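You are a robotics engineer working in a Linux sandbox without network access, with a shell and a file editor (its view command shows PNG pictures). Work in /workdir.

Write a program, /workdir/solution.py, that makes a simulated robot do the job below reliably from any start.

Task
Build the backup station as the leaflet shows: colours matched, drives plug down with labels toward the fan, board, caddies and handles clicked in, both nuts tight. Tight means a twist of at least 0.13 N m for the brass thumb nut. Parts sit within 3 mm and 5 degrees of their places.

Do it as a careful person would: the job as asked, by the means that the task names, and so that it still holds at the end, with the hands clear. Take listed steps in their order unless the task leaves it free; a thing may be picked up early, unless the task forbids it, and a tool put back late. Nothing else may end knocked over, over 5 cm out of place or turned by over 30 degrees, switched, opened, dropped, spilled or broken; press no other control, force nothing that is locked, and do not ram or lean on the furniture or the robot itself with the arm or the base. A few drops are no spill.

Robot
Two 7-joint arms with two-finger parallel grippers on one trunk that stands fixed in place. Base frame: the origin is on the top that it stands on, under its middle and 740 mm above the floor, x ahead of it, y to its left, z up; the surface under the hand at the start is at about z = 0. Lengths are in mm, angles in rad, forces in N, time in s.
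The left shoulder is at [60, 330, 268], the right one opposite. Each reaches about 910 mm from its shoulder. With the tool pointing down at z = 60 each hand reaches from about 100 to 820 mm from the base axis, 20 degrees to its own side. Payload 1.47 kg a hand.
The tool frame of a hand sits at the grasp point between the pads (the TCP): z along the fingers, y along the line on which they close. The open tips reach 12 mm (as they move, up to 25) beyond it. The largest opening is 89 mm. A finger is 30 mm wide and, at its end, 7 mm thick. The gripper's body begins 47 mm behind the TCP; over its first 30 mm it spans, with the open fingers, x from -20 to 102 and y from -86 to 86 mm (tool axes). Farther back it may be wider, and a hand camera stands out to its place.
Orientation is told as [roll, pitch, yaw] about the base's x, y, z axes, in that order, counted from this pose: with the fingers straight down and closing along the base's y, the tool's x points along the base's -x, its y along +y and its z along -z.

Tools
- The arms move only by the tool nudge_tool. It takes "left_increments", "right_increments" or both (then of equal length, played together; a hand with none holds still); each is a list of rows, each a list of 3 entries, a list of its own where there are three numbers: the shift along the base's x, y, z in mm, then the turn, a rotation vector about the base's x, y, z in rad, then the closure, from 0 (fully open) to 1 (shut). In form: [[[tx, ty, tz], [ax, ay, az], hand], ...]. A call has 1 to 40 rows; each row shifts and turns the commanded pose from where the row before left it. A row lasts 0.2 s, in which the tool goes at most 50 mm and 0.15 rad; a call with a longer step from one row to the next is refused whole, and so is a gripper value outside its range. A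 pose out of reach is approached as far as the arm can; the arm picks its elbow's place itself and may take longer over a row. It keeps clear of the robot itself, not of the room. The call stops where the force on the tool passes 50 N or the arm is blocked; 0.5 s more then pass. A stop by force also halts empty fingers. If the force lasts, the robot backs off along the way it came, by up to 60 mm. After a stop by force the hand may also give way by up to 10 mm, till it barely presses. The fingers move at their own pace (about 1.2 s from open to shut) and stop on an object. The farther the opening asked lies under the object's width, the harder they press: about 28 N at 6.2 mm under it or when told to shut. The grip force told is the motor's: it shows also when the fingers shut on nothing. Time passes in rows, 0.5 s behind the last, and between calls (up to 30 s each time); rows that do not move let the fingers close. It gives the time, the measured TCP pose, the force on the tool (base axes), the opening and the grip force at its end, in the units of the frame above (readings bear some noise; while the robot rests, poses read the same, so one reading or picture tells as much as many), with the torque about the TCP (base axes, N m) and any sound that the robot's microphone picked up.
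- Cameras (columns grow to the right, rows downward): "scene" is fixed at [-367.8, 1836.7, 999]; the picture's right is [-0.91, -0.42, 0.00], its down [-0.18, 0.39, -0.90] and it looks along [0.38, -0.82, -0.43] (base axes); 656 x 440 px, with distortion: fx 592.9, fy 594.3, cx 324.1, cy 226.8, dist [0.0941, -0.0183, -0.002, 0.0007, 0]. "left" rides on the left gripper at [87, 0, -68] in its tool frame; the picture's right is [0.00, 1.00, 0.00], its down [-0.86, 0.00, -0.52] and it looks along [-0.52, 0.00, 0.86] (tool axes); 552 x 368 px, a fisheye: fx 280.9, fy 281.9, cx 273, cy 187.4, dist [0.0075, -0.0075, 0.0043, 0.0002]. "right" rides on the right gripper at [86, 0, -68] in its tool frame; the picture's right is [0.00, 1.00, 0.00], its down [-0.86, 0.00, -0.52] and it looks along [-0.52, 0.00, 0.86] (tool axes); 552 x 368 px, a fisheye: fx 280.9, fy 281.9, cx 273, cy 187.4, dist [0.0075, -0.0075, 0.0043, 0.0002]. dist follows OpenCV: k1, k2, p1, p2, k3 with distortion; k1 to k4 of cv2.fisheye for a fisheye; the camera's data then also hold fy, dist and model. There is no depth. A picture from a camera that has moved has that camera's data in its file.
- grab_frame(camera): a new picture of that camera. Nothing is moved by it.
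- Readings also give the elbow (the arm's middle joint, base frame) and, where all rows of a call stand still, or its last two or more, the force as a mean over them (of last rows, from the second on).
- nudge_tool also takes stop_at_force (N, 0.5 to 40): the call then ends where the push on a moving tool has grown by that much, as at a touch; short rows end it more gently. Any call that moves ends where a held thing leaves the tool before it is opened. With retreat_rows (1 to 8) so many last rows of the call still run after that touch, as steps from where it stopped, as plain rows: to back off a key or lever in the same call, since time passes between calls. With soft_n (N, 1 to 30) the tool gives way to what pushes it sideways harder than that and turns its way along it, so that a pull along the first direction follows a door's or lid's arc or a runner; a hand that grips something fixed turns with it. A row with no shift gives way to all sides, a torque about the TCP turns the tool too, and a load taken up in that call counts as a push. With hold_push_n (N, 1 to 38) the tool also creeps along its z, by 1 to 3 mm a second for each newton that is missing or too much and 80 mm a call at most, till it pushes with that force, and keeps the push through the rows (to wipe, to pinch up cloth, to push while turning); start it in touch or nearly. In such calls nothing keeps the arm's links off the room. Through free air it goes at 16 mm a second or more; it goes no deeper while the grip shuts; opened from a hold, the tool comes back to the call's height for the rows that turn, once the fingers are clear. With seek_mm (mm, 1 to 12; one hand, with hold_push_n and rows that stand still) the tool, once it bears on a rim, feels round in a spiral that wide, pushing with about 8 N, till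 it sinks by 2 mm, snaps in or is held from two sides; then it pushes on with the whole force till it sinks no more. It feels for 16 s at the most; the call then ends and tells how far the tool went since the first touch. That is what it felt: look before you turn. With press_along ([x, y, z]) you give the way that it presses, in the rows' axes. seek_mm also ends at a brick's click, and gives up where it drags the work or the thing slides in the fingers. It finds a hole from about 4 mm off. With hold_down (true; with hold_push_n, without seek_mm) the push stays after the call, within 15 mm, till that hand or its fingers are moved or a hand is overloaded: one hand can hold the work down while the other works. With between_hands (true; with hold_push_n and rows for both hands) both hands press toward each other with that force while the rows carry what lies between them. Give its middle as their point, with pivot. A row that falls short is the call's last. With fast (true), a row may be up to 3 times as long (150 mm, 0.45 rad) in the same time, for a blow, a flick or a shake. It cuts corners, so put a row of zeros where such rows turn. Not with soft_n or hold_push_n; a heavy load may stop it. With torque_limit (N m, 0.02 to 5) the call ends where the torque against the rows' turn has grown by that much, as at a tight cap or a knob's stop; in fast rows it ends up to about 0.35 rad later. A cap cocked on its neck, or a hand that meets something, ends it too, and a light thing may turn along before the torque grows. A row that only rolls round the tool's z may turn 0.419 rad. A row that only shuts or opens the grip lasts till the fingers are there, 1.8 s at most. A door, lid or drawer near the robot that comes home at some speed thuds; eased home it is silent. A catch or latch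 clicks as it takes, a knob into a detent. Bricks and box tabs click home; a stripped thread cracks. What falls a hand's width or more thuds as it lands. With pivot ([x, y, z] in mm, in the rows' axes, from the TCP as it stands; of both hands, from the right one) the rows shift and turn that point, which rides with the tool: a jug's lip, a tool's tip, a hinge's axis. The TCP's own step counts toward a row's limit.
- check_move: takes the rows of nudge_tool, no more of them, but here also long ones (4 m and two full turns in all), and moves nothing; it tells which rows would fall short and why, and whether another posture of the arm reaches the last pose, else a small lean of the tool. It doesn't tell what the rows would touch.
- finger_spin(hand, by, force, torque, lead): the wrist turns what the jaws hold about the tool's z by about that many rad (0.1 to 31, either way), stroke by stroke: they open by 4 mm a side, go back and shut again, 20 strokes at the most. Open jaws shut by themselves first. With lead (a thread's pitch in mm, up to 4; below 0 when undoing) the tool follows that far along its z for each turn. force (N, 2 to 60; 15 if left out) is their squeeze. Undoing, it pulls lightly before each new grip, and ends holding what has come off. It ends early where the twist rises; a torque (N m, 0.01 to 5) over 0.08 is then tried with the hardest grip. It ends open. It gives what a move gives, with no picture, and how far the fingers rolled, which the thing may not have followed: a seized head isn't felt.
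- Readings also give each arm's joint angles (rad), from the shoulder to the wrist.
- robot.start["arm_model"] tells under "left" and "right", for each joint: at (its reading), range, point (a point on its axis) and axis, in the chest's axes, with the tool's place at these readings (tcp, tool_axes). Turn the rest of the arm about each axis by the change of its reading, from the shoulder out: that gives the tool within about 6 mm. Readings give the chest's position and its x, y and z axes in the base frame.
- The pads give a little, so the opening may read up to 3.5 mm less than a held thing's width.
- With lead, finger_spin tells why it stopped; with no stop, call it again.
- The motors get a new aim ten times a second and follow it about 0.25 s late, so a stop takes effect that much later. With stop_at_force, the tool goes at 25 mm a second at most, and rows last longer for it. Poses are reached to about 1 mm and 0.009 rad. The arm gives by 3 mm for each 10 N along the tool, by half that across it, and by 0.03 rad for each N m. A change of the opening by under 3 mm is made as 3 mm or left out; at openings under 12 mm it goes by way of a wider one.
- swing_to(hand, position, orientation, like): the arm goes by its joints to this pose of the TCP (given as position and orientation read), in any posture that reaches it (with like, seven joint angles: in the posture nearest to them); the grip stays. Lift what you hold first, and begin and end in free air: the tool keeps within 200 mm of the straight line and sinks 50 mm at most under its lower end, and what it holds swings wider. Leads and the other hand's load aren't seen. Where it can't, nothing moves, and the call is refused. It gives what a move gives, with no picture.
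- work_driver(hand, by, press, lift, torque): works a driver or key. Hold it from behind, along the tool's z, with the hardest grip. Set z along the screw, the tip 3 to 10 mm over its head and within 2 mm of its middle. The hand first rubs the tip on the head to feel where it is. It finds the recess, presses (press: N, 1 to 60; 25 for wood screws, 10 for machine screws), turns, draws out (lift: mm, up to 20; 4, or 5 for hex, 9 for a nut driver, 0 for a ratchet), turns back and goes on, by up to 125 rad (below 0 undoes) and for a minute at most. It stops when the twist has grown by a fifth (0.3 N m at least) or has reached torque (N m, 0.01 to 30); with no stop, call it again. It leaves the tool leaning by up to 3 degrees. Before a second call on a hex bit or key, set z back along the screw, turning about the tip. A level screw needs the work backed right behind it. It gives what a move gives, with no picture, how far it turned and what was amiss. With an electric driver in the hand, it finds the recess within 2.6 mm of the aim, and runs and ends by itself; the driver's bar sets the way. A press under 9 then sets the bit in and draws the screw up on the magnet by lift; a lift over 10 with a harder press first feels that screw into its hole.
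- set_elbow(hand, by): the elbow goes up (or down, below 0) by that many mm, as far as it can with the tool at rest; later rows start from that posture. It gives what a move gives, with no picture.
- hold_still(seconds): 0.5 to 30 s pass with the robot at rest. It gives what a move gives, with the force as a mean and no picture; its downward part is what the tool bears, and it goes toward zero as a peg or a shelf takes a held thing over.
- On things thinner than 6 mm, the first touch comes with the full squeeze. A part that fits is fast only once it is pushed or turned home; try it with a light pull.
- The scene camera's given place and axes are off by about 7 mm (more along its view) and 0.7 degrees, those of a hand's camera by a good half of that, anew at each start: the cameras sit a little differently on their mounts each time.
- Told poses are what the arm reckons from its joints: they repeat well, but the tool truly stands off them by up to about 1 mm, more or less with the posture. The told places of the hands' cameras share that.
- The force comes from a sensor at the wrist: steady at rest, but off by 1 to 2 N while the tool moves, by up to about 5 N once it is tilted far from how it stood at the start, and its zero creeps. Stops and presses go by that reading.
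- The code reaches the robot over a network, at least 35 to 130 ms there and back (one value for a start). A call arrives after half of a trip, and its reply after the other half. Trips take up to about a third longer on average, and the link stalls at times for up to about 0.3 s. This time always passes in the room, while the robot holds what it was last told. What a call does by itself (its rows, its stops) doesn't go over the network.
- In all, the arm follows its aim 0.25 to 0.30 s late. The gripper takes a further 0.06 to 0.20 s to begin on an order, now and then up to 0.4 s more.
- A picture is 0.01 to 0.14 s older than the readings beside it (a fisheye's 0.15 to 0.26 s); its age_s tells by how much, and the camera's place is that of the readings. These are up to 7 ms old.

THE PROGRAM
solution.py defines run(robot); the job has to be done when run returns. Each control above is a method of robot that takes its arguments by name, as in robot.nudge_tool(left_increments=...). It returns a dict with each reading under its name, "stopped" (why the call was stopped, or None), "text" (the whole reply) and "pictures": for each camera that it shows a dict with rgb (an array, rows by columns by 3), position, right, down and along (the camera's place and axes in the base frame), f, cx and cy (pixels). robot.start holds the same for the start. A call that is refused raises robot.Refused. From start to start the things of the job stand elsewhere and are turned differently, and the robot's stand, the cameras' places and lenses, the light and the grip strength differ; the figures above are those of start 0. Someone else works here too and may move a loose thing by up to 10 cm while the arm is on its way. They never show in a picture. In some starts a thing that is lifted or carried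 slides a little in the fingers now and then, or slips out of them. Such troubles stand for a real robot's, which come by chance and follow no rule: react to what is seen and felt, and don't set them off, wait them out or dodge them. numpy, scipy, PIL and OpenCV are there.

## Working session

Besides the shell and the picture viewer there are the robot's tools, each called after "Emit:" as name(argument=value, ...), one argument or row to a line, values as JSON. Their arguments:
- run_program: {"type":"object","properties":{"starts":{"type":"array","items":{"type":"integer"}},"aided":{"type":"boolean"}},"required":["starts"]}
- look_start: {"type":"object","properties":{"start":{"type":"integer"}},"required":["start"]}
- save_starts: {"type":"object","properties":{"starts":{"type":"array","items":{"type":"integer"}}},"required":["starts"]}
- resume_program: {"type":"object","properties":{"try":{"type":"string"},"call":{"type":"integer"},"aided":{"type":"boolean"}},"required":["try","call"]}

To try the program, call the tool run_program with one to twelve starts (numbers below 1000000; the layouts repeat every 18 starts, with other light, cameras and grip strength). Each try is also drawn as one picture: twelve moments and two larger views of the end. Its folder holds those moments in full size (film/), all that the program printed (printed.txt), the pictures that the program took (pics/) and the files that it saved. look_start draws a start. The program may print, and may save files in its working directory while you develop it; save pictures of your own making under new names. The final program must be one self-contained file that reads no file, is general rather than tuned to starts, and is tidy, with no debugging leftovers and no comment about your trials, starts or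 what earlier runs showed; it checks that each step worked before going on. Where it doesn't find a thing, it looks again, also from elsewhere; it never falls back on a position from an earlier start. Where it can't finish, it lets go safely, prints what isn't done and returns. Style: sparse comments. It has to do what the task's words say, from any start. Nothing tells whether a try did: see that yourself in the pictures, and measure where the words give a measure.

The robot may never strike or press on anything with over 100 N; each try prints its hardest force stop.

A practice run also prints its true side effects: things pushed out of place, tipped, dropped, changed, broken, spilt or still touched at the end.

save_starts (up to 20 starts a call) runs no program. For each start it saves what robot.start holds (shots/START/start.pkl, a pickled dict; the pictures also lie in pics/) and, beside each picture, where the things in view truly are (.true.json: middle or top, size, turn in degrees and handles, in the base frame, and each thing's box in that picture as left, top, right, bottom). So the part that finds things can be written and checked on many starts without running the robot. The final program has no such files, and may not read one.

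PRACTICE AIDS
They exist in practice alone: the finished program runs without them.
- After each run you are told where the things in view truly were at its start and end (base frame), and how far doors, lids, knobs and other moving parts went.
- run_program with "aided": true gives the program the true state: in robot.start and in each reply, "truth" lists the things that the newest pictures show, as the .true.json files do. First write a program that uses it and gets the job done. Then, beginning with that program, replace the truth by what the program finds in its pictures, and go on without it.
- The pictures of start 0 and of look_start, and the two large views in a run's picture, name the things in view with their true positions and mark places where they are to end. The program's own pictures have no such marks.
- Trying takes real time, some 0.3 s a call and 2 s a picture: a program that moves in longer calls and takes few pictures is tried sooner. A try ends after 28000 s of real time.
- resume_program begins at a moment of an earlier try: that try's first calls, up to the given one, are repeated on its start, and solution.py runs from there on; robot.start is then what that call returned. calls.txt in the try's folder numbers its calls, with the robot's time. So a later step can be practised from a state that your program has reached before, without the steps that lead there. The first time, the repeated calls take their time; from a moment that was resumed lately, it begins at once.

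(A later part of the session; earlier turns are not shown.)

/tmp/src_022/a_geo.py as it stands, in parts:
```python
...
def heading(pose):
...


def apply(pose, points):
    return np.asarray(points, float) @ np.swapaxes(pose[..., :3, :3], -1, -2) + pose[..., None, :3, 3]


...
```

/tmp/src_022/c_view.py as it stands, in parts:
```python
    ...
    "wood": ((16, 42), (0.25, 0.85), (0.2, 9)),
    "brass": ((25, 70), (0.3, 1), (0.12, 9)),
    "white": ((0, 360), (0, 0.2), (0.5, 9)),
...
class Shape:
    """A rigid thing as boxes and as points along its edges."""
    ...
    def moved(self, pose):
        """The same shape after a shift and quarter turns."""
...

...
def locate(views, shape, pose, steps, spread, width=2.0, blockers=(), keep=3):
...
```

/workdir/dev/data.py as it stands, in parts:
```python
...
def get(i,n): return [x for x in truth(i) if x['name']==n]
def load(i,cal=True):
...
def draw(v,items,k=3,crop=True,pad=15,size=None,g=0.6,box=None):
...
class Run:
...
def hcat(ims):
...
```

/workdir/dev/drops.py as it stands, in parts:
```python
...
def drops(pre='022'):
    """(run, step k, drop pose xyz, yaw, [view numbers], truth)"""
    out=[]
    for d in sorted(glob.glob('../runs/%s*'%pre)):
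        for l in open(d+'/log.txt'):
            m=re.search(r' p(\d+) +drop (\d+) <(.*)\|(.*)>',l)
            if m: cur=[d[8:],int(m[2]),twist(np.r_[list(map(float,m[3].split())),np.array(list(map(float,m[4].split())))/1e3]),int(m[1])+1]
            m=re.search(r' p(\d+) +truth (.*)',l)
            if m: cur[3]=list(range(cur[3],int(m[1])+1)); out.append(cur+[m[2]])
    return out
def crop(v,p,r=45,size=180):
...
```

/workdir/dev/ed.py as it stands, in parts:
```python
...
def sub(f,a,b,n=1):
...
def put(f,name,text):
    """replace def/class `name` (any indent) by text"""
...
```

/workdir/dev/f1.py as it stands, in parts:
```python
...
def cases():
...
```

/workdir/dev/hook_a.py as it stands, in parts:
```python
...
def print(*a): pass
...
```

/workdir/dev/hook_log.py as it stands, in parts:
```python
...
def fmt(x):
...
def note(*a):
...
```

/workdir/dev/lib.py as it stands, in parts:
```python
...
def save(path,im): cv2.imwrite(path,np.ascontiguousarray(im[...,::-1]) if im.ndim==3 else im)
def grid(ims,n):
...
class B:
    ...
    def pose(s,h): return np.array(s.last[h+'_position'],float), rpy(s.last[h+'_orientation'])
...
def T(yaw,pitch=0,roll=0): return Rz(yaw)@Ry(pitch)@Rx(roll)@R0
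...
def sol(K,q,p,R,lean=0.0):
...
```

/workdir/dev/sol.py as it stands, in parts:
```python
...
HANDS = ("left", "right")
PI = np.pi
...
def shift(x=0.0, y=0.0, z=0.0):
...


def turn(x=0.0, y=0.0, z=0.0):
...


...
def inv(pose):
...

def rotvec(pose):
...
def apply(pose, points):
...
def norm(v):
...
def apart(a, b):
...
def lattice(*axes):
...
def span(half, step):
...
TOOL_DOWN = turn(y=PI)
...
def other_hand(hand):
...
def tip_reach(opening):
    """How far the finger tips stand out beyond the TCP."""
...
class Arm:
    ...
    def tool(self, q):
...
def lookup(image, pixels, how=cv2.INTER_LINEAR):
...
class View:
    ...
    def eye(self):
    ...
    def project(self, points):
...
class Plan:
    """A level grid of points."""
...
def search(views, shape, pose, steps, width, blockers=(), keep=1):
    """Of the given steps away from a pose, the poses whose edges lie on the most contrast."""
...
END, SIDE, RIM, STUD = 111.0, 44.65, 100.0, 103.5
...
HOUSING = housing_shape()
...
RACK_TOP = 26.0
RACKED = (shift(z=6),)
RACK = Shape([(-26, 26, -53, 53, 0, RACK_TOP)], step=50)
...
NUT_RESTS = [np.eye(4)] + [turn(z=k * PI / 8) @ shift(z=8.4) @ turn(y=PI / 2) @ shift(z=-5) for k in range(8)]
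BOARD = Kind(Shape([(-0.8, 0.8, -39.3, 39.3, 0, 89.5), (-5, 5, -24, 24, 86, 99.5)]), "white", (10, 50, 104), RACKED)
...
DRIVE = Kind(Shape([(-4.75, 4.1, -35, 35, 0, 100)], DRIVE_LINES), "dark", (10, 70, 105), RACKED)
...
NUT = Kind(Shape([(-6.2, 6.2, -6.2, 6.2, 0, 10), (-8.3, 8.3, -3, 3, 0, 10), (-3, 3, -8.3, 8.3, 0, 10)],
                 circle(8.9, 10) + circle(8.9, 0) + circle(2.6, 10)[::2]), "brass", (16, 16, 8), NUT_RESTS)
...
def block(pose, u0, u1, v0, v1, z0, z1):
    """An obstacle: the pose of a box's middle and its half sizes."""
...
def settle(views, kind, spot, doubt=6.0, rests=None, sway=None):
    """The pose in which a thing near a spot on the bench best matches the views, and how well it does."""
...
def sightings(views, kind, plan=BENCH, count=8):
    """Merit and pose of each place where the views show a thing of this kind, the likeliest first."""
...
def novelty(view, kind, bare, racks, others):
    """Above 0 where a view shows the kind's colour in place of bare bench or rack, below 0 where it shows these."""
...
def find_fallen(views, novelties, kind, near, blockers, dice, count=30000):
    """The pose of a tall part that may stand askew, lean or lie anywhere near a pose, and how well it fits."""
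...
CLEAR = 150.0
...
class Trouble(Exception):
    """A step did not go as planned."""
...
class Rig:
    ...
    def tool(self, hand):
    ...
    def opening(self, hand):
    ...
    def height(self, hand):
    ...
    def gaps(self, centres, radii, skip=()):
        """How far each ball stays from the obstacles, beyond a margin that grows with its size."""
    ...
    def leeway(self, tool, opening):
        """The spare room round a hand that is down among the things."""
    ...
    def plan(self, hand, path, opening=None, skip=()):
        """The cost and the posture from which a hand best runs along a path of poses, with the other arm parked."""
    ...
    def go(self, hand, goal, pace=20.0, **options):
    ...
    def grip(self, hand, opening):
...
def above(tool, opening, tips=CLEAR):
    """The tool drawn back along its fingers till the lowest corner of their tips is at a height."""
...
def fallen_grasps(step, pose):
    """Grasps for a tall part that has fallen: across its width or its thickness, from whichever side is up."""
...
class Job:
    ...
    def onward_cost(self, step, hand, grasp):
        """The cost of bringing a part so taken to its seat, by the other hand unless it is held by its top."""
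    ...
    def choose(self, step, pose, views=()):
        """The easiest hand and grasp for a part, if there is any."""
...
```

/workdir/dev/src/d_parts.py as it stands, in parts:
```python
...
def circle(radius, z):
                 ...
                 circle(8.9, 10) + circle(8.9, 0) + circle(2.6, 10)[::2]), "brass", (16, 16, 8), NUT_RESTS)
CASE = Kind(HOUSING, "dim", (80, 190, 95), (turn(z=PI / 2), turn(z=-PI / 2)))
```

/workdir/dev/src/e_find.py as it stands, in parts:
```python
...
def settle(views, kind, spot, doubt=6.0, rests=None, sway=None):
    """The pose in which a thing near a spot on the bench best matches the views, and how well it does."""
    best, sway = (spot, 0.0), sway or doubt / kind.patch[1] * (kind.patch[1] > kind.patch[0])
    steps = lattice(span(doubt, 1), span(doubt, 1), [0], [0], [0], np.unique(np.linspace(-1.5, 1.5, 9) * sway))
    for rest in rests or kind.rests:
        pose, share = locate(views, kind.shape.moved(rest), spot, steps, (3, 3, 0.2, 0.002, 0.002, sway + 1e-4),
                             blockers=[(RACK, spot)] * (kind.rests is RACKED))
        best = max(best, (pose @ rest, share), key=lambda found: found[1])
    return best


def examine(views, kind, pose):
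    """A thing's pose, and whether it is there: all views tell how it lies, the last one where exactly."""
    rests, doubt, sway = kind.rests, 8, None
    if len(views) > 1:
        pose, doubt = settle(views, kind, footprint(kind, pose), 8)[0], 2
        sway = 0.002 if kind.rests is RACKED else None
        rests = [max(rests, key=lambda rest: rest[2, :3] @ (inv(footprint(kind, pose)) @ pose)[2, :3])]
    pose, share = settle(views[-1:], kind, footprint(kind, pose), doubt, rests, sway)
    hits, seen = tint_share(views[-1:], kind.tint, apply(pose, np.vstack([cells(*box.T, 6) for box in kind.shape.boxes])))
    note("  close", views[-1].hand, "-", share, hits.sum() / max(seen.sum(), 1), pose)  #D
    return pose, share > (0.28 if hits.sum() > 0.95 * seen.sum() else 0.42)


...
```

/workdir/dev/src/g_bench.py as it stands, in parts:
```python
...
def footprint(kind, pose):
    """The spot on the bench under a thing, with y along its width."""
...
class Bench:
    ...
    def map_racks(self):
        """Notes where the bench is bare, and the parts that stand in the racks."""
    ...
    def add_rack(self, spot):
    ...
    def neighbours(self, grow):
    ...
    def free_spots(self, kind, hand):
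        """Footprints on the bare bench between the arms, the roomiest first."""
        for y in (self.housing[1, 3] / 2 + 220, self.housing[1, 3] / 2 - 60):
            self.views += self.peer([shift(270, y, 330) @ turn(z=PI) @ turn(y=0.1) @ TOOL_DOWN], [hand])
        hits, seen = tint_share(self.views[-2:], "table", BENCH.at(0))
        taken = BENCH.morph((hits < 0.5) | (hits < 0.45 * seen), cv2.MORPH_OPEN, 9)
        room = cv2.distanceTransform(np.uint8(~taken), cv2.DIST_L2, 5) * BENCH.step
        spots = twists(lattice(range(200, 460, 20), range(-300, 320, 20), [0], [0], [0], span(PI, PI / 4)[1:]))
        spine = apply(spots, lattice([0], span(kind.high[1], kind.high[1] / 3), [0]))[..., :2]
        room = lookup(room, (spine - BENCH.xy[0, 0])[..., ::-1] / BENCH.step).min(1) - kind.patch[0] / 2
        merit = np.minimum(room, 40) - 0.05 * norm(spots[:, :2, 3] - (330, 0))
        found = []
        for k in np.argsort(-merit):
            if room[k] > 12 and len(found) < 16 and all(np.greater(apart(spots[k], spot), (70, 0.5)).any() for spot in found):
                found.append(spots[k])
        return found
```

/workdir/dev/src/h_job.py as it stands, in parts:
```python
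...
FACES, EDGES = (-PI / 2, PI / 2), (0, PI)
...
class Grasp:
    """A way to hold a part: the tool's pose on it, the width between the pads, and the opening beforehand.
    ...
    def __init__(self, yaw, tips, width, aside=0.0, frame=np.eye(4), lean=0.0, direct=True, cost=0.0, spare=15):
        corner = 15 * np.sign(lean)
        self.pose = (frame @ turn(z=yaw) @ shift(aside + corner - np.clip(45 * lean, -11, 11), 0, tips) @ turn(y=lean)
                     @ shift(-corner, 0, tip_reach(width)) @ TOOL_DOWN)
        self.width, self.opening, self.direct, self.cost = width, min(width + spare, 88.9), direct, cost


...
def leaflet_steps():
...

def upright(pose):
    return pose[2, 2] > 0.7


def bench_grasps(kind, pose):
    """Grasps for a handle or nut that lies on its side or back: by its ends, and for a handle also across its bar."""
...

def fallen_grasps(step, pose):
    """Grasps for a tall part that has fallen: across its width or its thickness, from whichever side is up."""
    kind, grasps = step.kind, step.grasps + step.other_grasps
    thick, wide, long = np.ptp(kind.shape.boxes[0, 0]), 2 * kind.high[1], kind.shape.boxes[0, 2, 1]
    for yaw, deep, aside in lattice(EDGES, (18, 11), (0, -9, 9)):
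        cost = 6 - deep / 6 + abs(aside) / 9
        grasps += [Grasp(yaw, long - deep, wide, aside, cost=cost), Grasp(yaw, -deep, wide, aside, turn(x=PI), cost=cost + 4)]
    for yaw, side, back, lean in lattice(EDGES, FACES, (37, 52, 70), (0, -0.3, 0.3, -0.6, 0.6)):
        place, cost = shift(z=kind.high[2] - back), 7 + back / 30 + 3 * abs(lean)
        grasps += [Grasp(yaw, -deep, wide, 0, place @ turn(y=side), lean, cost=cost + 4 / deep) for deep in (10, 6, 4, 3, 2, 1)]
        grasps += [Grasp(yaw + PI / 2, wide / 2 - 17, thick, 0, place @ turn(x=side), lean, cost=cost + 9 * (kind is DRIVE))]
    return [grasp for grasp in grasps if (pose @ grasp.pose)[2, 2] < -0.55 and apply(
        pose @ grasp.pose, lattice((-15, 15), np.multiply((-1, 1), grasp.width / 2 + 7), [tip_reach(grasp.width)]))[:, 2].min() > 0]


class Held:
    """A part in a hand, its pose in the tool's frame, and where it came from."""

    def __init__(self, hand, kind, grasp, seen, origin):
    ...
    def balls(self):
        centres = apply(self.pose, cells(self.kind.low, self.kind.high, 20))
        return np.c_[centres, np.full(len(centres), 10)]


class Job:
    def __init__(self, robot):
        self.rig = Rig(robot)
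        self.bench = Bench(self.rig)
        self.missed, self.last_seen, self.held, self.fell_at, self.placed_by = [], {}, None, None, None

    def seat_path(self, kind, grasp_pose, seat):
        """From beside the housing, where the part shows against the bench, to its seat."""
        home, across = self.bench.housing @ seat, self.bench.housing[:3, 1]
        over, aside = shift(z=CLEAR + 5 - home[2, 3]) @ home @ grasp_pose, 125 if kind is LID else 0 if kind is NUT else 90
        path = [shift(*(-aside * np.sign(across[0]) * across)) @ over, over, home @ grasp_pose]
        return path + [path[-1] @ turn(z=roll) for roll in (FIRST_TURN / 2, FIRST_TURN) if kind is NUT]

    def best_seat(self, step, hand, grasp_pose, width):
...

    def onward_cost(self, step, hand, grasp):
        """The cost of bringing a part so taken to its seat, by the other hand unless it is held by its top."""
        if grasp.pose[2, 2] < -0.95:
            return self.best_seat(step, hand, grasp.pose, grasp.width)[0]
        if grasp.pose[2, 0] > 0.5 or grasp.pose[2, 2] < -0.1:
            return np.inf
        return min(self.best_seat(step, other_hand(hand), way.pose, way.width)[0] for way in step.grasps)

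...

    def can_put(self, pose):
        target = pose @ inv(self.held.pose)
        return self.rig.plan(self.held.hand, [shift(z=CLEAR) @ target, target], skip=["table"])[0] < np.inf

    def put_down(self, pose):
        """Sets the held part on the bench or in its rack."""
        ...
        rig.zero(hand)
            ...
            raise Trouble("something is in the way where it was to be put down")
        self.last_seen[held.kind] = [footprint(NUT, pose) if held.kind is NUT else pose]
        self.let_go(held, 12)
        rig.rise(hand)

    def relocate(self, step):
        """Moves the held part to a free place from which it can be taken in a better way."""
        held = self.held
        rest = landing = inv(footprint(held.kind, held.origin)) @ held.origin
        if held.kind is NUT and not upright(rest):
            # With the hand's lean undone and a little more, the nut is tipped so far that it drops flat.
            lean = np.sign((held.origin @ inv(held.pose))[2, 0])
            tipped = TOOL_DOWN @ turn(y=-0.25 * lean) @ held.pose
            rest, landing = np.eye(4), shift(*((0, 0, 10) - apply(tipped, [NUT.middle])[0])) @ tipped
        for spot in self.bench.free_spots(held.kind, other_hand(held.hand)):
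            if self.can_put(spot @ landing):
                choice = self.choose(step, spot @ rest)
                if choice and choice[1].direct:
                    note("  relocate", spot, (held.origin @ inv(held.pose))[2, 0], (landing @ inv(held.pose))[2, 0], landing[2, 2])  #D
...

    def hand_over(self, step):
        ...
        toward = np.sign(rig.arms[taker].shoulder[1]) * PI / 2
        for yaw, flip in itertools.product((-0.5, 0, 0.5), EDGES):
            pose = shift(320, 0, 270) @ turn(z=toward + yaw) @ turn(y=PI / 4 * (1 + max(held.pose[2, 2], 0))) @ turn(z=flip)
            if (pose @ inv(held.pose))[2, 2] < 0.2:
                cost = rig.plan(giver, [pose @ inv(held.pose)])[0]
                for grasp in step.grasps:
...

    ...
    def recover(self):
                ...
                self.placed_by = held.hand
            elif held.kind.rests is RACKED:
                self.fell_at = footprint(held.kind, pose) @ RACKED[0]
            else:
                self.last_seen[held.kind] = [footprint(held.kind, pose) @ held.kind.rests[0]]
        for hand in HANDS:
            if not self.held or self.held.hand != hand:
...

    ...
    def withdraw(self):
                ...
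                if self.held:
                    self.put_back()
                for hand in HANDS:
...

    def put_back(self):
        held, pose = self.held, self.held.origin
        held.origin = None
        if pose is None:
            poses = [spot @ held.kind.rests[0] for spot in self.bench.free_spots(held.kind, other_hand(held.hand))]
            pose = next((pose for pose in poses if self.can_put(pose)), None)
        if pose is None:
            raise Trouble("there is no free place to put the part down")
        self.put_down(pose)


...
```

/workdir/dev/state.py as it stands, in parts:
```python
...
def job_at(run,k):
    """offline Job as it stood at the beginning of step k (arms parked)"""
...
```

```bash
cd /workdir/dev; cat > e.py <<'EOF'
from ed import *
sub('g_bench.py','''        merit = np.minimum(room, 40) - 0.05 * norm(spots[:, :2, 3] - (330, 0))
''','''        headroom = self.rig.gaps(spots[:, :3, 3] + (0, 0, RIM), 0, ("table", "things"))
        merit = np.minimum(room, 40) + np.minimum(headroom, 90) / 2 - norm(spots[:, :2, 3] - (330, 0)) / 20
''')
sub('g_bench.py','len(found) < 16','len(found) < 48')
EOF
./py e.py; ./mk hook_log.py hook_a.py; cat > t.py <<'EOF'
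from f1 import *
sol.note=lambda *a:0
for n,(d,s,vs,j,o,x) in enumerate(cases()):
    if n%2!=int(sys.argv[1]): continue
    b=j.bench; r=j.rig
    if not b.racks: b.map_racks(); b.st0=list(b.standing)
    b.standing=list(b.st0); b.add_rack(footprint(s.kind,o)); t=time.time()
    racks = [block(spot, -40, 40, -65, 65, 0, RACK_TOP) for spot in b.racks]; others = b.neighbours(1) + [r.obstacles["housing"]]
    bl = [(k.shape, p) for k, p in b.standing] + [(RACK, spot) for spot in b.racks]; bl=[(HOUSING,b.housing)]+[x for x in bl if apart(x[1],o)[0]<250]
    near=footprint(s.kind,d[2])@RACKED[0]
    p,sh=find_fallen(vs,[novelty(v,s.kind,b.bare,racks,others) for v in vs],s.kind,near,bl,r.dice); t1=time.time()
    j.fell_at=near; keep=r.obstacles; r.obstacles={**keep,**dict(enumerate(b.neighbours(-1)))}; c=j.choose(s,p); r.obstacles=keep
    print(n,d[0][9:],s.name[:6],'%.2f e%d'%(sh,norm(apply(p,[s.kind.middle])[0]-x['centre']) if x else -1),np.degrees(rotvec(inv(near)@p)).round().astype(int),c and (c[0][0],int(c[1].width),round(float(c[1].pose[2,2]),1),round(float(c[1].cost),1)),'%.0f+%.0fs'%(t1-t,time.time()-t1),flush=True)
EOF
(./py t.py 0 > /tmp/o0 2>&1 & ./py t.py 1 > /tmp/o1 2>&1; wait); cat /tmp/o0 /tmp/o1 | sort -n | sed -E 's/ +/ /g'
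```

```text
0 0 dust f 0.78 e1 [0 0 5] ('r', 6, -1.0, 0.0) 3+0s
1 0 fan 0.76 e0 [ 1 47 -1] None 3+0s
2 0 blue c 0.75 e1 [-15 0 -1] ('r', 15, -1.0, 0.0) 5+0s
3 0 drive 0.73 e1 [-8 0 0] ('l', 70, -1.0, 0.0) 3+0s
4 1 dust f 0.88 e1 [45 1 2] None 3+0s
5 1 fan 0.60 e0 [14 1 -1] ('l', 15, -1.0, 0.0) 3+0s
6 1 green 0.63 e2 [-11 5 0] ('r', 15, -1.0, 0.0) 5+1s
7 1 drive 0.70 e2 [18 0 1] ('l', 70, -1.0, 0.0) 3+0s
8 12 board 0.71 e-1 [ 115 21 -113] None 4+0s
9 12 fan 0.71 e0 [-5 29 -1] ('l', 78, -1.0, 3.0) 3+0s
10 12 red ca 0.75 e1 [0 0 0] ('r', 15, -1.0, 0.0) 5+1s
11 12 drive 0.74 e2 [18 0 1] ('l', 70, -1.0, 0.0) 3+0s
12 13 dust f 0.76 e-1 [-1 0 1] ('r', 6, -1.0, 0.0) 3+0s
13 13 fan 0.81 e-1 [ 6 13 -1] ('r', 78, -1.0, 3.0) 3+0s
14 13 red ca 0.75 e-1 [16 0 0] ('r', 15, -1.0, 0.0) 5+0s
15 13 drive 0.75 e-1 [ 0 23 0] ('r', 70, -1.0, 0.0) 3+0s
16 16 dust f 0.79 e0 [0 0 2] ('r', 6, -1.0, 0.0) 3+0s
17 16 fan 0.81 e1 [0 0 0] ('l', 15, -1.0, 0.0) 3+0s
18 16 red ca 0.76 e0 [8 3 0] ('r', 15, -1.0, 0.0) 6+0s
19 16 drive 0.80 e2 [ 1 -21 0] ('l', 70, -1.0, 0.0) 3+0s
20 17 fan 0.41 e7 [ 8 21 -2] ('r', 78, -1.0, 3.0) 3+0s
21 17 yellow 0.74 e1 [ 0 0 -1] ('r', 15, -1.0, 0.0) 6+0s
22 17 drive 0.45 e14 [ 11 -15 -1] ('r', 70, -1.0, 0.0) 3+0s
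23 20 board 0.64 e-1 [ 93 53 -92] None 4+0s
24 20 fan 0.80 e0 [-15 0 1] ('l', 15, -1.0, 0.0) 3+0s
25 20 green 0.64 e1 [0 1 0] ('r', 15, -1.0, 0.0) 5+1s
26 20 drive 0.73 e0 [ 2 -16 1] ('l', 70, -1.0, 0.0) 3+0s
27 3 dust f 0.82 e0 [0 0 0] ('r', 6, -1.0, 0.0) 3+0s
28 3 fan 0.67 e1 [ 5 30 2] ('l', 78, -1.0, 3.0) 3+0s
29 3 green 0.66 e1 [16 0 0] ('r', 15, -1.0, 0.0) 6+1s
30 3 drive 0.72 e2 [18 0 1] ('l', 70, -1.0, 0.0) 3+0s
31 7 board 0.71 e-1 [-16 1 1] ('r', 10, -1.0, 0.0) 4+0s
32 7 fan 0.84 e1 [-15 0 0] ('l', 15, -1.0, 0.0) 3+1s
33 7 yellow 0.68 e1 [-15 0 1] ('r', 15, -1.0, 0.0) 5+0s
34 7 drive 0.65 e3 [ 0 -21 0] ('l', 70, -1.0, 0.0) 3+0s
35 9 dust f 0.96 e1 [16 4 0] ('r', 6, -1.0, 0.0) 3+0s
36 9 fan 0.71 e1 [-1 0 0] ('l', 78, -1.0, 3.0) 3+0s
37 9 red ca 0.64 e1 [-17 0 1] ('r', 15, -1.0, 0.0) 5+0s
38 9 drive 0.61 e2 [0 0 1] ('l', 70, -1.0, 0.0) 3+0s
```

```bash
cd /workdir/dev; cat > t.py <<'EOF'
from f1 import *
sol.note=lambda *a:0; ims=[]; keepers=[]
for n,(d,s,vs,j,o,x) in enumerate(cases()):
    if n not in (1,4,8,23): continue
    b=j.bench; r=j.rig
    if not b.racks: b.map_racks(); b.st0=list(b.standing)
    b.standing=list(b.st0); b.add_rack(footprint(s.kind,o)); t=time.time()
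    racks = [block(spot, -40, 40, -65, 65, 0, RACK_TOP) for spot in b.racks]; others = b.neighbours(1) + [r.obstacles["housing"]]
    bl = [(k.shape, p) for k, p in b.standing] + [(RACK, spot) for spot in b.racks]; bl=[(HOUSING,b.housing)]+[x for x in bl if apart(x[1],o)[0]<250]
    near=footprint(s.kind,d[2])@RACKED[0]
    p,sh=find_fallen(vs,[novelty(v,s.kind,b.bare,racks,others) for v in vs],s.kind,near,bl,r.dice)
    j.fell_at=near; keep=r.obstacles; r.obstacles={**keep,**dict(enumerate(b.neighbours(-1)))}
    G=fallen_grasps(s,p); L=[r.leeway(p@g.pose,g.opening) for g in G]
    print(n,s.name,fmt(inv(near)@p),'mid',fmt(apply(inv(near)@p,[s.kind.middle])[0]),len(G),'free',sum(l>0 for l in L))
    for k in np.argsort(L)[::-1][:4]:
        g=G[k]; T=p@g.pose; print('  ',fmt(g.pose),int(g.width),'down %.2f'%T[2,2],'%.1f'%L[k],list(why(r,T,g.opening).items())[:2],[(fmt(r.plan(h,[above(T,g.opening),T],g.opening,['table'])[0]),fmt(j.onward_cost(s,h,g))) for h in HANDS])
    keepers.append((d[0],d[1],p,near,r.obstacles)); r.obstacles=keep
    ims+=[draw(v,[(s.kind.shape,p,bl)],3,pad=45,size=250) for v in vs[:2]]
pickle.dump(keepers,open('/tmp/hard.pkl','wb'))
save('/tmp/a.png',np.vstack([hcat([np.pad(i,((0,250-i.shape[0]),(0,250-i.shape[1]),(0,0))) for i in ims[k::2]]) for k in (0,1)]))
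EOF
grep -n "def save" -A3 lib.py; ./py t.py | sed -E 's/np.float64//g; s/array//g; s/ +/ /g' | cut -c1-220
```

```text
48:def save(path,im): cv2.imwrite(path,np.ascontiguousarray(im[...,::-1]) if im.ndim==3 else im)
49-def grid(ims,n):
50-    h=max(i.shape[0] for i in ims); w=max(i.shape[1] for i in ims)
51-    ims=[np.pad(i,((0,h-i.shape[0]),(0,w-i.shape[1]),(0,0))) for i in ims]
1 fan <-59.5 -2.8 -0.6|23 822 -15> mid [-30.5 -3.84 26.3] 110 free 0
 <-11.6 -0.0 42.6|-2779 0 -1466> 78 down -0.99 -14.8 [('housing', ((-5.2), ([ 0., -33., -64., 23.]))), ('stud -1', ((-14.8), ([ 0., -25., -95., 30.])))] [('inf', 'inf'), ('inf', 'inf')]
 <-11.6 0.0 42.6|0 2171 0> 78 down -0.99 -15.7 [('housing', ((-15.7), ([ 93., 0., -80., 22.]))), ('stud -1', ((-14.8), ([ 0., 25., -95., 30.])))] [('inf', 'inf'), ('inf', 'inf')]
 <-15.6 -0.0 42.6|-2779 0 -1466> 78 down -0.99 -16.8 [('housing', ((-6.4), ([ 0., -33., -64., 23.]))), ('stud -1', ((-16.8), ([ 0., -25., -95., 30.])))] [('inf', 'inf'), ('inf', 'inf')]
 <-15.6 0.0 42.6|0 2171 0> 78 down -0.99 -16.8 [('housing', ((-12.7), ([ 93., 0., -80., 22.]))), ('stud -1', ((-16.8), ([ 0., 25., -95., 30.])))] [('inf', 'inf'), ('inf', 'inf')]
4 dust filter <-0.4 6.3 26.1|780 25 28> mid [1.20 -28.1 60.9] 36 free 32
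 <-9.0 0.0 103.0|-3142 0 0> 78 down -0.71 36.5 [] [('inf', '0.17'), ('inf', '0.16')]
 <-9.0 0.0 96.0|-3142 0 0> 78 down -0.71 33.2 [] [('inf', '0.17'), ('inf', '0.16')]
 <0.0 0.0 103.0|-3142 0 0> 78 down -0.71 30.7 [] [('inf', '0.18'), ('inf', '0.16')]
 <0.0 0.0 96.0|-3142 0 0> 78 down -0.71 26.8 [] [('inf', '0.18'), ('inf', '0.16')]
8 board <136.6 -64.7 3.1|2015 367 -1979> mid [90.5 -83.6 2.51] 150 free 10
 <-18.6 0.0 23.9|-2528 0 -1865> 78 down -0.95 7.2 [] [('inf', 'inf'), ('0.49', 'inf')]
 <-17.6 0.0 23.9|-2528 0 -1865> 78 down -0.95 7.2 [] [('inf', 'inf'), ('0.49', 'inf')]
 <-16.6 0.0 23.9|-2528 0 -1865> 78 down -0.95 7.1 [] [('inf', 'inf'), ('0.49', 'inf')]
 <-15.6 0.0 23.9|-2528 0 -1865> 78 down -0.95 7.1 [] [('inf', 'inf'), ('0.49', 'inf')]
23 board <129.2 -43.0 4.3|1618 931 -1600> mid [103.2 -85.4 3.11] 150 free 10
 <-15.6 0.0 63.1|0 2171 0> 78 down -0.81 1.3 [('side wall', ((1.3), ([ 0., 79., -68., 9.])))] [('inf', 'inf'), ('inf', 'inf')]
 <-15.6 -0.0 63.1|-2779 0 -1466> 78 down -0.81 1.3 [('side wall', ((1.3), ([ 0., -79., -68., 9.])))] [('inf', 'inf'), ('inf', 'inf')]
 <-17.6 -0.0 63.1|-2779 0 -1466> 78 down -0.81 1.2 [('side wall', ((1.2), ([ 0., -79., -68., 9.])))] [('inf', 'inf'), ('inf', 'inf')]
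 <-17.6 0.0 63.1|0 2171 0> 78 down -0.81 1.2 [('side wall', ((1.2), ([ 0., 79., -68., 9.])))] [('inf', 'inf'), ('inf', 'inf')]
```

View /tmp/a.png

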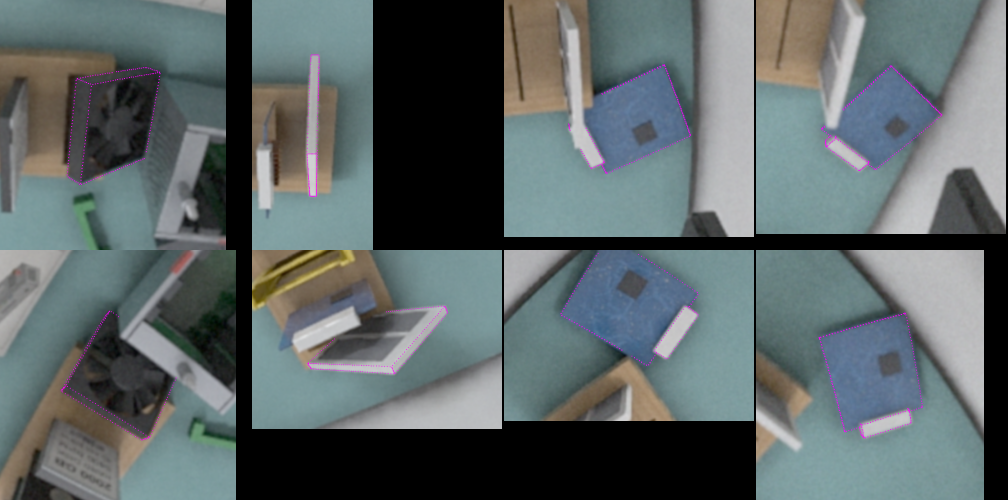

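```bash
cd /workdir/dev; cat > e.py <<'EOF'
from ed import *
put('h_job.py','fallen_grasps','''
def fallen_grasps(step, pose):
    """Grasps for a tall part that has fallen: across its width or its thickness, from whichever side is up."""
    kind, grasps = step.kind, step.grasps + step.other_grasps
    thick, wide, long = np.ptp(kind.shape.boxes[0, 0]), 2 * kind.high[1], kind.shape.boxes[0, 2, 1]
    for yaw, lean in lattice(EDGES, span(0.75, 0.25)):
        for deep, aside in lattice((18, 11), (0, -9, 9)):
            cost = 6 - deep / 6 + abs(aside) / 9
            grasps += [Grasp(yaw, long - deep, wide, aside, lean=lean, cost=cost),
                       Grasp(yaw, -deep, wide, aside, turn(x=PI), lean, cost=cost + 4)]
            if kind not in (BOARD, DRIVE):
                grasps += [Grasp(yaw + PI / 2, long - deep - 8, thick, 3 * aside, lean=lean, direct=False, cost=cost)]
        for side, back in lattice(FACES, (18, 37, 52, 70)):
            place, cost = shift(z=kind.high[2] - back), 8 + abs(back - 37) / 30 + 3 * abs(lean)
            grasps += [Grasp(yaw, -deep, wide, 0, place @ turn(y=side), lean, back > 30, cost + 4 / deep) for deep in (9, 5, 3, 2, 1)]
            grasps += [Grasp(yaw + PI / 2, wide / 2 - 17, thick, 0, place @ turn(x=side), lean, back > 30, cost + 9 * (kind is DRIVE))]
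    return [grasp for grasp in grasps if (pose @ grasp.pose)[2, 2] < -0.55 and lowest_tip(pose @ grasp.pose, grasp.width) > 0]
''')
put('g_bench.py','above','''
def lowest_tip(tool, opening):
    return tool[2, 3] + tool[2, 2] * tip_reach(opening) - abs(tool[2, :2]) @ (15, opening / 2 + 7)


def above(tool, opening, tips=CLEAR):
    """The tool drawn back along its fingers till their tips are at a height."""
    return tool @ shift(z=(tips - lowest_tip(tool, opening)) / tool[2, 2])
''')
sub('h_job.py','''        self.width, self.opening, self.direct, self.cost = width, min(width + spare, 88.9), direct, cost
''','''        self.width, self.opening, self.cost = width, min(width + spare, 88.9), cost
        self.by_top = self.pose[2, 2] < -0.99
        leaves_top_free = self.pose[2, 0] < 0.5 and self.pose[2, 2] > -0.1
        self.direct = direct and (self.by_top or leaves_top_free)
''')
put('h_job.py','onward_cost','''
    def onward_cost(self, step, hand, grasp):
        """The cost of bringing a part so taken to its seat, by the other hand unless it is held by its top."""
        if grasp.by_top:
            return self.best_seat(step, hand, grasp.pose, grasp.width)[0]
        return min(self.best_seat(step, other_hand(hand), way.pose, way.width)[0] for way in step.grasps)
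''')
put('h_job.py','relocate','''
    def relocate(self, step):
        """Moves the held part to a free place from which it can be taken in a better way."""
        held = self.held
        landing, tall = held.landing(), held.kind.rests is RACKED
        for spot in self.bench.free_spots(held.kind, other_hand(held.hand)):
            if self.can_put(spot @ landing):
                choice = None if tall else self.choose(step, spot if held.kind is NUT else spot @ landing)
                if tall or choice and choice[1].direct:
                    note("  relocate", spot, (held.origin @ inv(held.pose))[2, 0], (landing @ inv(held.pose))[2, 0], landing[2, 2])  #D
                    return self.put_down(spot @ landing)
        raise Trouble("there is no free place to turn it round")
''')
sub('h_job.py','''        self.last_seen[held.kind] = [footprint(NUT, pose) if held.kind is NUT else pose]
''','''        self.left_at(held.kind, pose)
''')
sub('h_job.py','''            elif held.kind.rests is RACKED:
                self.fell_at = footprint(held.kind, pose) @ RACKED[0]
            else:
                self.last_seen[held.kind] = [footprint(held.kind, pose) @ held.kind.rests[0]]
''','''            else:
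                self.left_at(held.kind, footprint(held.kind, pose) @ held.kind.rests[0])
''')
sub('h_job.py','''    def can_put(''','''    def left_at(self, kind, pose):
        if kind.rests is RACKED:
            self.fell_at = footprint(kind, pose) @ RACKED[0]
        else:
            self.last_seen[kind] = [footprint(kind, pose) if kind is NUT else pose]

    def can_put(''')
sub('h_job.py','''        return np.c_[centres, np.full(len(centres), 10)]
''','''        return np.c_[centres, np.full(len(centres), 10)]

    def landing(self):
        """How the part is set on a spot of the bench."""
        kind = self.kind
        if kind is NUT and not upright(self.origin):
            # With the hand's lean undone and a little more, a nut on its side is tipped so far that it drops flat.
            turned = TOOL_DOWN @ turn(y=-0.25 * np.sign((self.origin @ inv(self.pose))[2, 0])) @ self.pose
        elif kind.rests is RACKED or self.origin is None:
            ways = [np.eye(4)] + [turn(x=side) for side in FACES] + [turn(y=side) for side in FACES]
            turned = min(ways, key=lambda way: (way @ inv(self.pose))[2, 2])
        else:
            return inv(footprint(kind, self.origin)) @ self.origin
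        points = apply(turned, kind.shape.points)
        return shift(*-apply(turned, [kind.middle])[0, :2], -points[:, 2].min()) @ turned
''')
put('h_job.py','put_back','''
    def put_back(self):
        held = self.held
        poses = [spot @ held.landing() for spot in self.bench.free_spots(held.kind, other_hand(held.hand))]
        pose = next((pose for pose in poses + [held.origin] if pose is not None and self.can_put(pose)), None)
        if pose is None:
            raise Trouble("there is no free place to put the part down")
        self.put_down(pose)
''')
sub('g_bench.py','''        spine = apply(spots, lattice([0], span(kind.high[1], kind.high[1] / 3), [0]))[..., :2]
''','''        spine = apply(spots, lattice(span(40 * (kind.rests is RACKED), 20), span(kind.high[1], kind.high[1] / 3), [0]))[..., :2]
''')
EOF
./py e.py; ./mk hook_log.py hook_a.py; cat > t.py <<'EOF'
from state import *
S=leaflet_steps()
for d,k,p,near,ob in pickle.load(open('/tmp/hard.pkl','rb')):
    j=job_at(d,0); j.fell_at=near; j.rig.obstacles=ob; t=time.time(); c=j.choose(S[k],p)
    if c: h=Held(c[0],S[k].kind,c[1],inv(c[1].pose),p); L=h.landing(); print(c[1].width,fmt(p@c[1].pose),fmt(L),(L@c[1].pose)[2,2].round(2),round(time.time()-t)); j.choose(S[k],shift(280,0)@L)
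# lying nuts
from drops import drops
for d in drops():
    if d[1]!=16 or not d[3]: continue
    R=Run(d[0]); vs=[R[k] for k in d[3]]; T=eval(d[4].replace('} {','},{')); t=time.time()
    F=sightings(vs[:1],NUT,Plan(d[2][:2,3],(200,200),2.5))
    out=[]
    for m,p in F[:2]:
        if m>0.3: q,s=settle(vs,NUT,footprint(NUT,p),8); out.append('%.2f up%d/%d %.2f %s'%(m,p[2,2]>0.7,q[2,2]>0.7,s,fmt(footprint(NUT,q)[:2,3])))
    print(d[0],out,[(x['centre'],x.get('tilt')) for x in T],round(time.time()-t))
p=shift(280,0)@NUT_RESTS[1]
for g in bench_grasps(NUT,p)[:4]:
    h=Held('left',NUT,g,inv(g.pose),p); L=h.landing(); print('nut in tool',fmt(apply(h.pose,[NUT.middle])[0]-(0,0,tip_reach(17))),'lean',(p@g.pose)[2,0].round(2),'->',(L@g.pose)[2,0].round(2),'axis z',L[2,2].round(2),'tip',fmt(lowest_tip(L@g.pose,17)))
EOF
./py t.py | cut -c1-200
```

```text
  choice 15.9 [left False 3.00]
78.4 <493.7 158.1 64.7|2290 2093 -99> <0.0 0.0 0.0|0 0 0> -0.73 0
  choice 0.95 [right True 0.00]
  choice 15.8 [right False 3.00]
6.0 <442.8 -412.9 110.3|3129 -30 -47> <0.0 0.0 0.0|0 0 0> -0.73 0
  choice 0.90 [right True 0.00]
  choice 24.9 [right False 10.1]
78.6 <463.3 -421.3 22.7|1487 2515 -234> <-49.8 0.0 5.0|0 1571 0> -0.97 0
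  choice 10.4 [left True 9.33]
  choice inf None
022_start0 ['0.87 up1/1 0.87 [346.9 -166.7]', '0.85 up1/1 0.90 [270.8 -225.1]'] [] 3
022_start1 ['0.84 up1/1 0.95 [222.7 -274.1]', '0.44 up0/0 0.67 [360.1 -184.5]'] [] 2
022_start12 ['0.79 up1/1 0.89 [265.7 -135.4]'] [] 1
022_start16 ['0.84 up1/1 0.91 [450.3 -203.1]', '0.50 up0/0 0.36 [321.4 -249.9]'] [] 3
022_start17 ['0.82 up1/1 0.65 [337.6 -593.8]', '0.58 up0/0 0.49 [152.4 -689.5]'] [] 2
022_start20 ['0.80 up1/1 0.82 [277.7 -339.9]', '0.76 up1/1 0.82 [244.8 -333.7]'] [] 3
022_start3 ['0.83 up1/1 0.81 [665.7 -187.8]', '0.35 up0/0 0.33 [474.0 -122.1]'] [] 3
022_start7 ['0.46 up0/0 0.58 [237.2 -267.2]', '0.31 up0/0 0.34 [274.3 -452.9]'] [] 3
022_start9 ['0.70 up0/0 0.80 [637.8 -352.0]', '0.33 up0/0 0.35 [427.6 -267.7]'] [] 3
nut in tool [9.69 0.00 -5.15] lean -0.72 -> 0.25 axis z -0.87 tip -2.35
nut in tool [10.8 0.00 -6.11] lean -0.56 -> 0.25 axis z -0.75 tip -2.69
nut in tool [-10.8 0.00 -6.11] lean 0.56 -> -0.25 axis z 0.75 tip -2.69
nut in tool [-9.69 0.00 -5.15] lean 0.72 -> -0.25 axis z 0.87 tip -2.35
```

```bash
cd /workdir/dev; cat > t.py <<'EOF'
from drops import *
ims=[]
for d in drops():
    if d[1]!=16 or not d[3]: continue
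    R=Run(d[0]); vs=[R[k] for k in d[3]]
    F=sightings(vs[:1],NUT,Plan(d[2][:2,3],(200,200),2.5))
    for m,p in F[:2]:
        if m>0.3 and p[2,2]<0.7:
            ims.append(np.vstack([crop(v,p[:3,3],22,140) for v in vs[:2]])); print(d[0],round(m,2),fmt(p[:2,3]-d[2][:2,3]))
save('/tmp/a.png',np.hstack(ims))
EOF
./py t.py | cut -c1-200
```

```text
022_start1 0.44 [120.4 91.4]
022_start16 0.5 [-132.6 -43.8]
022_start17 0.58 [-58.4 -8.42]
022_start3 0.35 [-198.8 72.2]
022_start7 0.46 [-7.24 -6.85]
022_start7 0.31 [20.1 -201.9]
022_start9 0.7 [-7.28 1.96]
022_start9 0.33 [-208.4 82.1]Traceback (most recent call last):
  File "/workdir/dev/t.py", line 10, in <module>
    save('/tmp/a.png',np.hstack(ims))
                      ~~~~~~~~~^^^^^
    return _nx.concatenate(arrs, 1, dtype=dtype, casting=casting)
           ~~~~~~~~~~~~~~~^^^^^^^^^^^^^^^^^^^^^^^^^^^^^^^^^^^^^^^
ValueError: all the input array dimensions except for the concatenation axis must match exactly, but along dimension 0, the array at index 0 has size 140 and the array at index 1 has size 280
```

View /tmp/a.png

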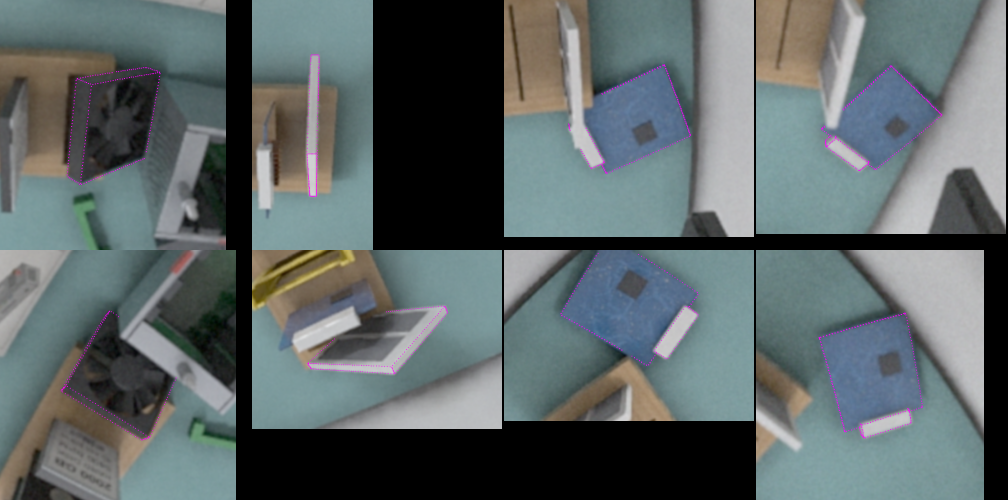

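```bash
cd /workdir/dev; sed -i 's/for v in vs\[:2\]/for v in (vs*2)[:2]/' t.py; ./py t.py >/dev/null
```

```text
(no output)
```

View /tmp/a.png

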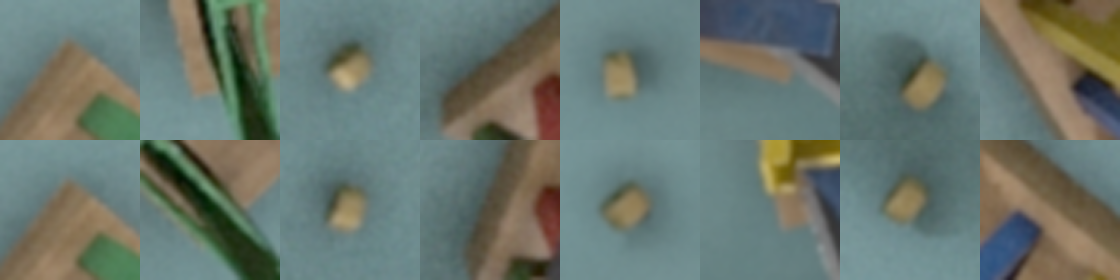

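```bash
cd /workdir/dev; cat > t.py <<'EOF'
from drops import *
def hue(v,p):
    c=lookup(v.rgb,v.project(apply(p,lattice(span(4,2),span(4,2),[5])))).mean(0); return cv2.cvtColor(c[None,None],cv2.COLOR_RGB2HSV)[0,0,0]
A=[]
for d in drops():
    if d[1]!=16 or not d[3]: continue
    R=Run(d[0]); vs=[R[k] for k in d[3]]
    for v in vs[:2]:
      for m,p in sightings([v],NUT,Plan(d[2][:2,3],(200,200),2.5),4):
        if m>0.25: A.append((round(float(m),2),int(p[2,2]>0.7),int(hue(v,p))))
print('upright',sorted((h,m) for m,u,h in A if u)); print('lying',sorted((h,m) for m,u,h in A if not u))
B=[]
for d in sorted(glob.glob('../runs/0[12][90]_*')):
    R=None; on=0
    for l in open(d+'/log.txt') if glob.glob(d+'/log.txt') and '010' not in d else []:
        if ' == ' in l: on='nut' in l
        m=re.search(r' p(\d+) +close \w+ - (\S+) \S+ <(.*)\|',l)
        if on and m and float(m[2])>0.6: R=R or Run(d[8:]); B.append(int(hue(R[int(m[1])],shift(*map(float,m[3].split())))))
print(np.unique(B,return_counts=True))
EOF
./py t.py | sed 's/[(),]//g'
```

```text
upright [39 0.83 39 0.85 40 0.77 40 0.8 40 0.82 40 0.82 40 0.83 40 0.84 40 0.85 40 0.85 40 0.87 41 0.75 41 0.78 41 0.79 41 0.84 42 0.76 42 0.87]
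lying [28 0.33 30 0.26 30 0.27 30 0.27 30 0.31 31 0.27 31 0.28 31 0.35 31 0.35 32 0.31 32 0.35 32 0.5 33 0.32 34 0.44 35 0.26 35 0.28 35 0.35 36 0.45 39 0.26 39 0.29 40 0.47 41 0.46 41 0.55 41 0.56 41 0.7 43 0.58 44 0.26 47 0.42 91 0.36]
array[39 40 41 42 48 55 57] array[ 2 12 13  5  1  1  2]
```

```bash
cd /workdir/dev; cat > e.py <<'EOF'
from ed import *
sub('c_view.py','"brass": ((25, 70)','"brass": ((35, 70)')
sub('d_parts.py','''CASE = Kind''','''NUT_ON_SIDE = Shape(NUT.shape.boxes, circle(8.6, 10) + circle(8.6, 0), [((0, v, 0), (0, v, 10)) for v in (-8.6, 8.6)])
CASE = Kind''')
sub('e_find.py','''        pose, share = locate(views, kind.shape.moved(rest), spot, steps, (3, 3, 0.2, 0.002, 0.002, sway + 1e-4),
''','''        shape, play = (NUT_ON_SIDE, 0.15) if kind is NUT and not upright(rest) else (kind.shape, sway + 1e-4)
        pose, share = locate(views, shape.moved(rest), spot, steps, (3, 3, 0.2, 0.002, 0.002, play),
''')
put('h_job.py','upright','')
sub('a_geo.py','''def apply(''','''def upright(pose):
    return pose[2, 2] > 0.7


def apply(''')
EOF
./py e.py; ./mk hook_log.py hook_a.py; cat > t.py <<'EOF'
from drops import *
A=[];ims=[]
for d in drops():
    if d[1]!=16 or not d[3]: continue
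    R=Run(d[0]); vs=[R[k] for k in d[3]]
    for v in vs:
      for m,p in sightings([v],NUT,Plan(d[2][:2,3],(200,200),2.5),4):
        if m>0.2: A.append((round(float(m),2),int(p[2,2]>0.7),d[0][9:],int(np.degrees(heading(footprint(NUT,p)))%180),int(p[0,3])))
print('upright',sorted(a[0] for a in A if a[1])[:8]); print('lying',[a[2:]+a[:1] for a in A if not a[1]])
R=Run('020_start84'); 
for l in open('../runs/020_start84/log.txt'):
    if ' == ' in l: on='nut' in l
    m=re.search(r' p(\d+) +close \w+ - (\S+) \S+ <(.*)\|',l)
    if m and on and len(ims)<7:
        v=R[int(m[1])]; p,s=settle([v],NUT,shift(*map(float,m[3].split())),8); print(m[1],fmt(p),round(s,2)); ims.append(draw(v,[(NUT.shape if upright(p) else NUT_ON_SIDE,p)],5,pad=12,size=150))
save('/tmp/a.png',grid(ims,7))
EOF
./py t.py | sed "s/[(,']//g"
```

```text
upright [0.74 0.75 0.76 0.76 0.77 0.78 0.78 0.79]
lying [0 9 421 0.31) 0 79 333 0.24) 0 11 435 0.29) 0 21 431 0.28) 12 130 465 0.35) 16 84 417 0.38) 16 108 266 0.42) 16 167 432 0.37) 17 10 148 0.73) 17 6 147 0.68) 17 8 147 0.69) 17 12 145 0.6) 20 152 326 0.26) 20 118 433 0.27) 20 33 433 0.31) 20 24 426 0.27) 20 159 316 0.23) 3 106 555 0.42) 3 119 475 0.34) 3 111 492 0.27) 3 123 480 0.31) 3 82 551 0.29) 3 103 546 0.29) 3 26 471 0.25) 3 91 530 0.24) 7 97 239 0.56) 7 174 258 0.33) 7 98 237 0.63) 7 165 281 0.41) 7 104 236 0.51) 7 8 450 0.29) 7 81 428 0.24) 9 111 639 0.74) 9 109 638 0.63) 9 7 484 0.34) 9 18 442 0.29) 9 7 457 0.23) 9 113 639 0.77)]
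134 <441.4 -447.5 -0.0|0 -0 0> 0.96
135 <441.4 -447.5 -0.0|0 0 -0> 0.96
136 <441.4 -447.4 -0.2|0 0 0> 0.92
139 <439.1 -438.4 8.4|-1182 1227 1182> 0.46
140 <260.4 -134.6 -0.0|-0 0 0> 0.96
141 <261.0 -135.1 -0.0|-0 0 0> 0.95
145 <238.8 186.6 0.0|0 0 0> 0.0
```

View /tmp/a.png

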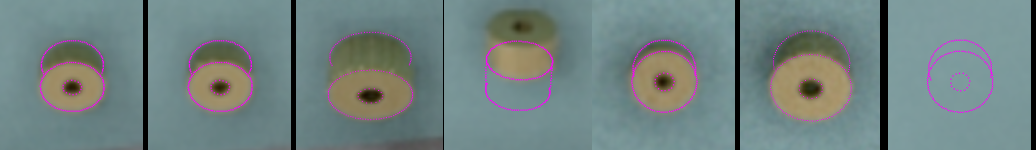

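```bash
cd /workdir/dev; cat > e.py <<'EOF'
from ed import *
sub('e_find.py','''        rests = [max(rests, key=lambda rest: rest[2, :3] @ (inv(footprint(kind, pose)) @ pose)[2, :3])]
''','''        rests = [min(rests, key=lambda rest: apart(footprint(kind, pose) @ rest, pose)[1])]
    elif kind is NUT:
        pose = next((found for merit, found in sightings(views, NUT, Plan(pose[:2, 3], (42, 42), 1.5), 1) if merit > 0.3), pose)
''')
sub('e_find.py','''    note("  close", views[-1].hand, "-", share, hits.sum() / max(seen.sum(), 1), pose)  #D
    return pose, share > (0.28 if hits.sum() > 0.95 * seen.sum() else 0.42)
''','''    tinted = hits.sum() / max(seen.sum(), 1)
    note("  close", views[-1].hand, "-", share, tinted, pose)  #D
    return pose, share > (0.28 if tinted > 0.95 else 0.42) and (tinted > 0.6 or kind is not NUT)
''')
sub('h_job.py','itertools.product((-0.5, 0, 0.5), EDGES)','lattice((-0.5, 0, 0.5), EDGES + FACES)')
sub('h_job.py','''            if (pose @ inv(held.pose))[2, 2] < 0.2:
''','''            if (flip in EDGES) if held.pose[2, 2] > 0.95 else (pose @ inv(held.pose))[:3, 2] @ down > 0.2:
''')
sub('h_job.py','''            pose = shift(320, 0, 270) @ turn(z=toward + yaw) @ turn(y=PI / 4 * (1 + max(held.pose[2, 2], 0))) @ turn(z=flip)
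''','''            offer = shift(320, 0, 270) @ turn(z=toward + yaw) @ turn(y=PI / 4 * (1 + max(held.pose[2, 2], 0)))
            pose, down = offer @ turn(z=flip), offer[:3, 0]
''')
EOF
./py e.py; grep -h ' close ' ../runs/020*/log.txt | wc -l; for r in ../runs/020*; do ./st $(basename $r) nut | grep ' close '; done | awk '{print $6, $7}' | sort -k2 -n | head -8 | tr '\n' ';'
cat > hook_slip.py <<'EOF'
# practice only: lets go of parts just after the lift, to exercise the recovery
_fetch=Job.fetch; DROPPED=set()
def fetch(self,step):
    _fetch(self,step); r=self.rig; h=self.held.hand; g=np.random.default_rng(int(r.last['t']*100))
    if step.name not in DROPPED and re.search(DROP,step.name):
        DROPPED.add(step.name)
        r.go(h,shift(z=-g.uniform(0,90))@r.tool(h)@turn(y=g.normal(0,0.03))); r.grip(h,r.opening(h)+6); r.grip(h,0)
        raise Trouble('practice drop')
Job.fetch=fetch
DROP='board$|filter|^fan|green caddy|red caddy|yellow handle|lid|nut'
EOF
./mk hook_log.py hook_a.py hook_slip.py
```

```text
296
0.0 0.0;0.0 0.0;0.0 0.0;0.0 0.0;0.17 0.26;0.32 0.27;0.29 0.29;0.35 0.32;
```

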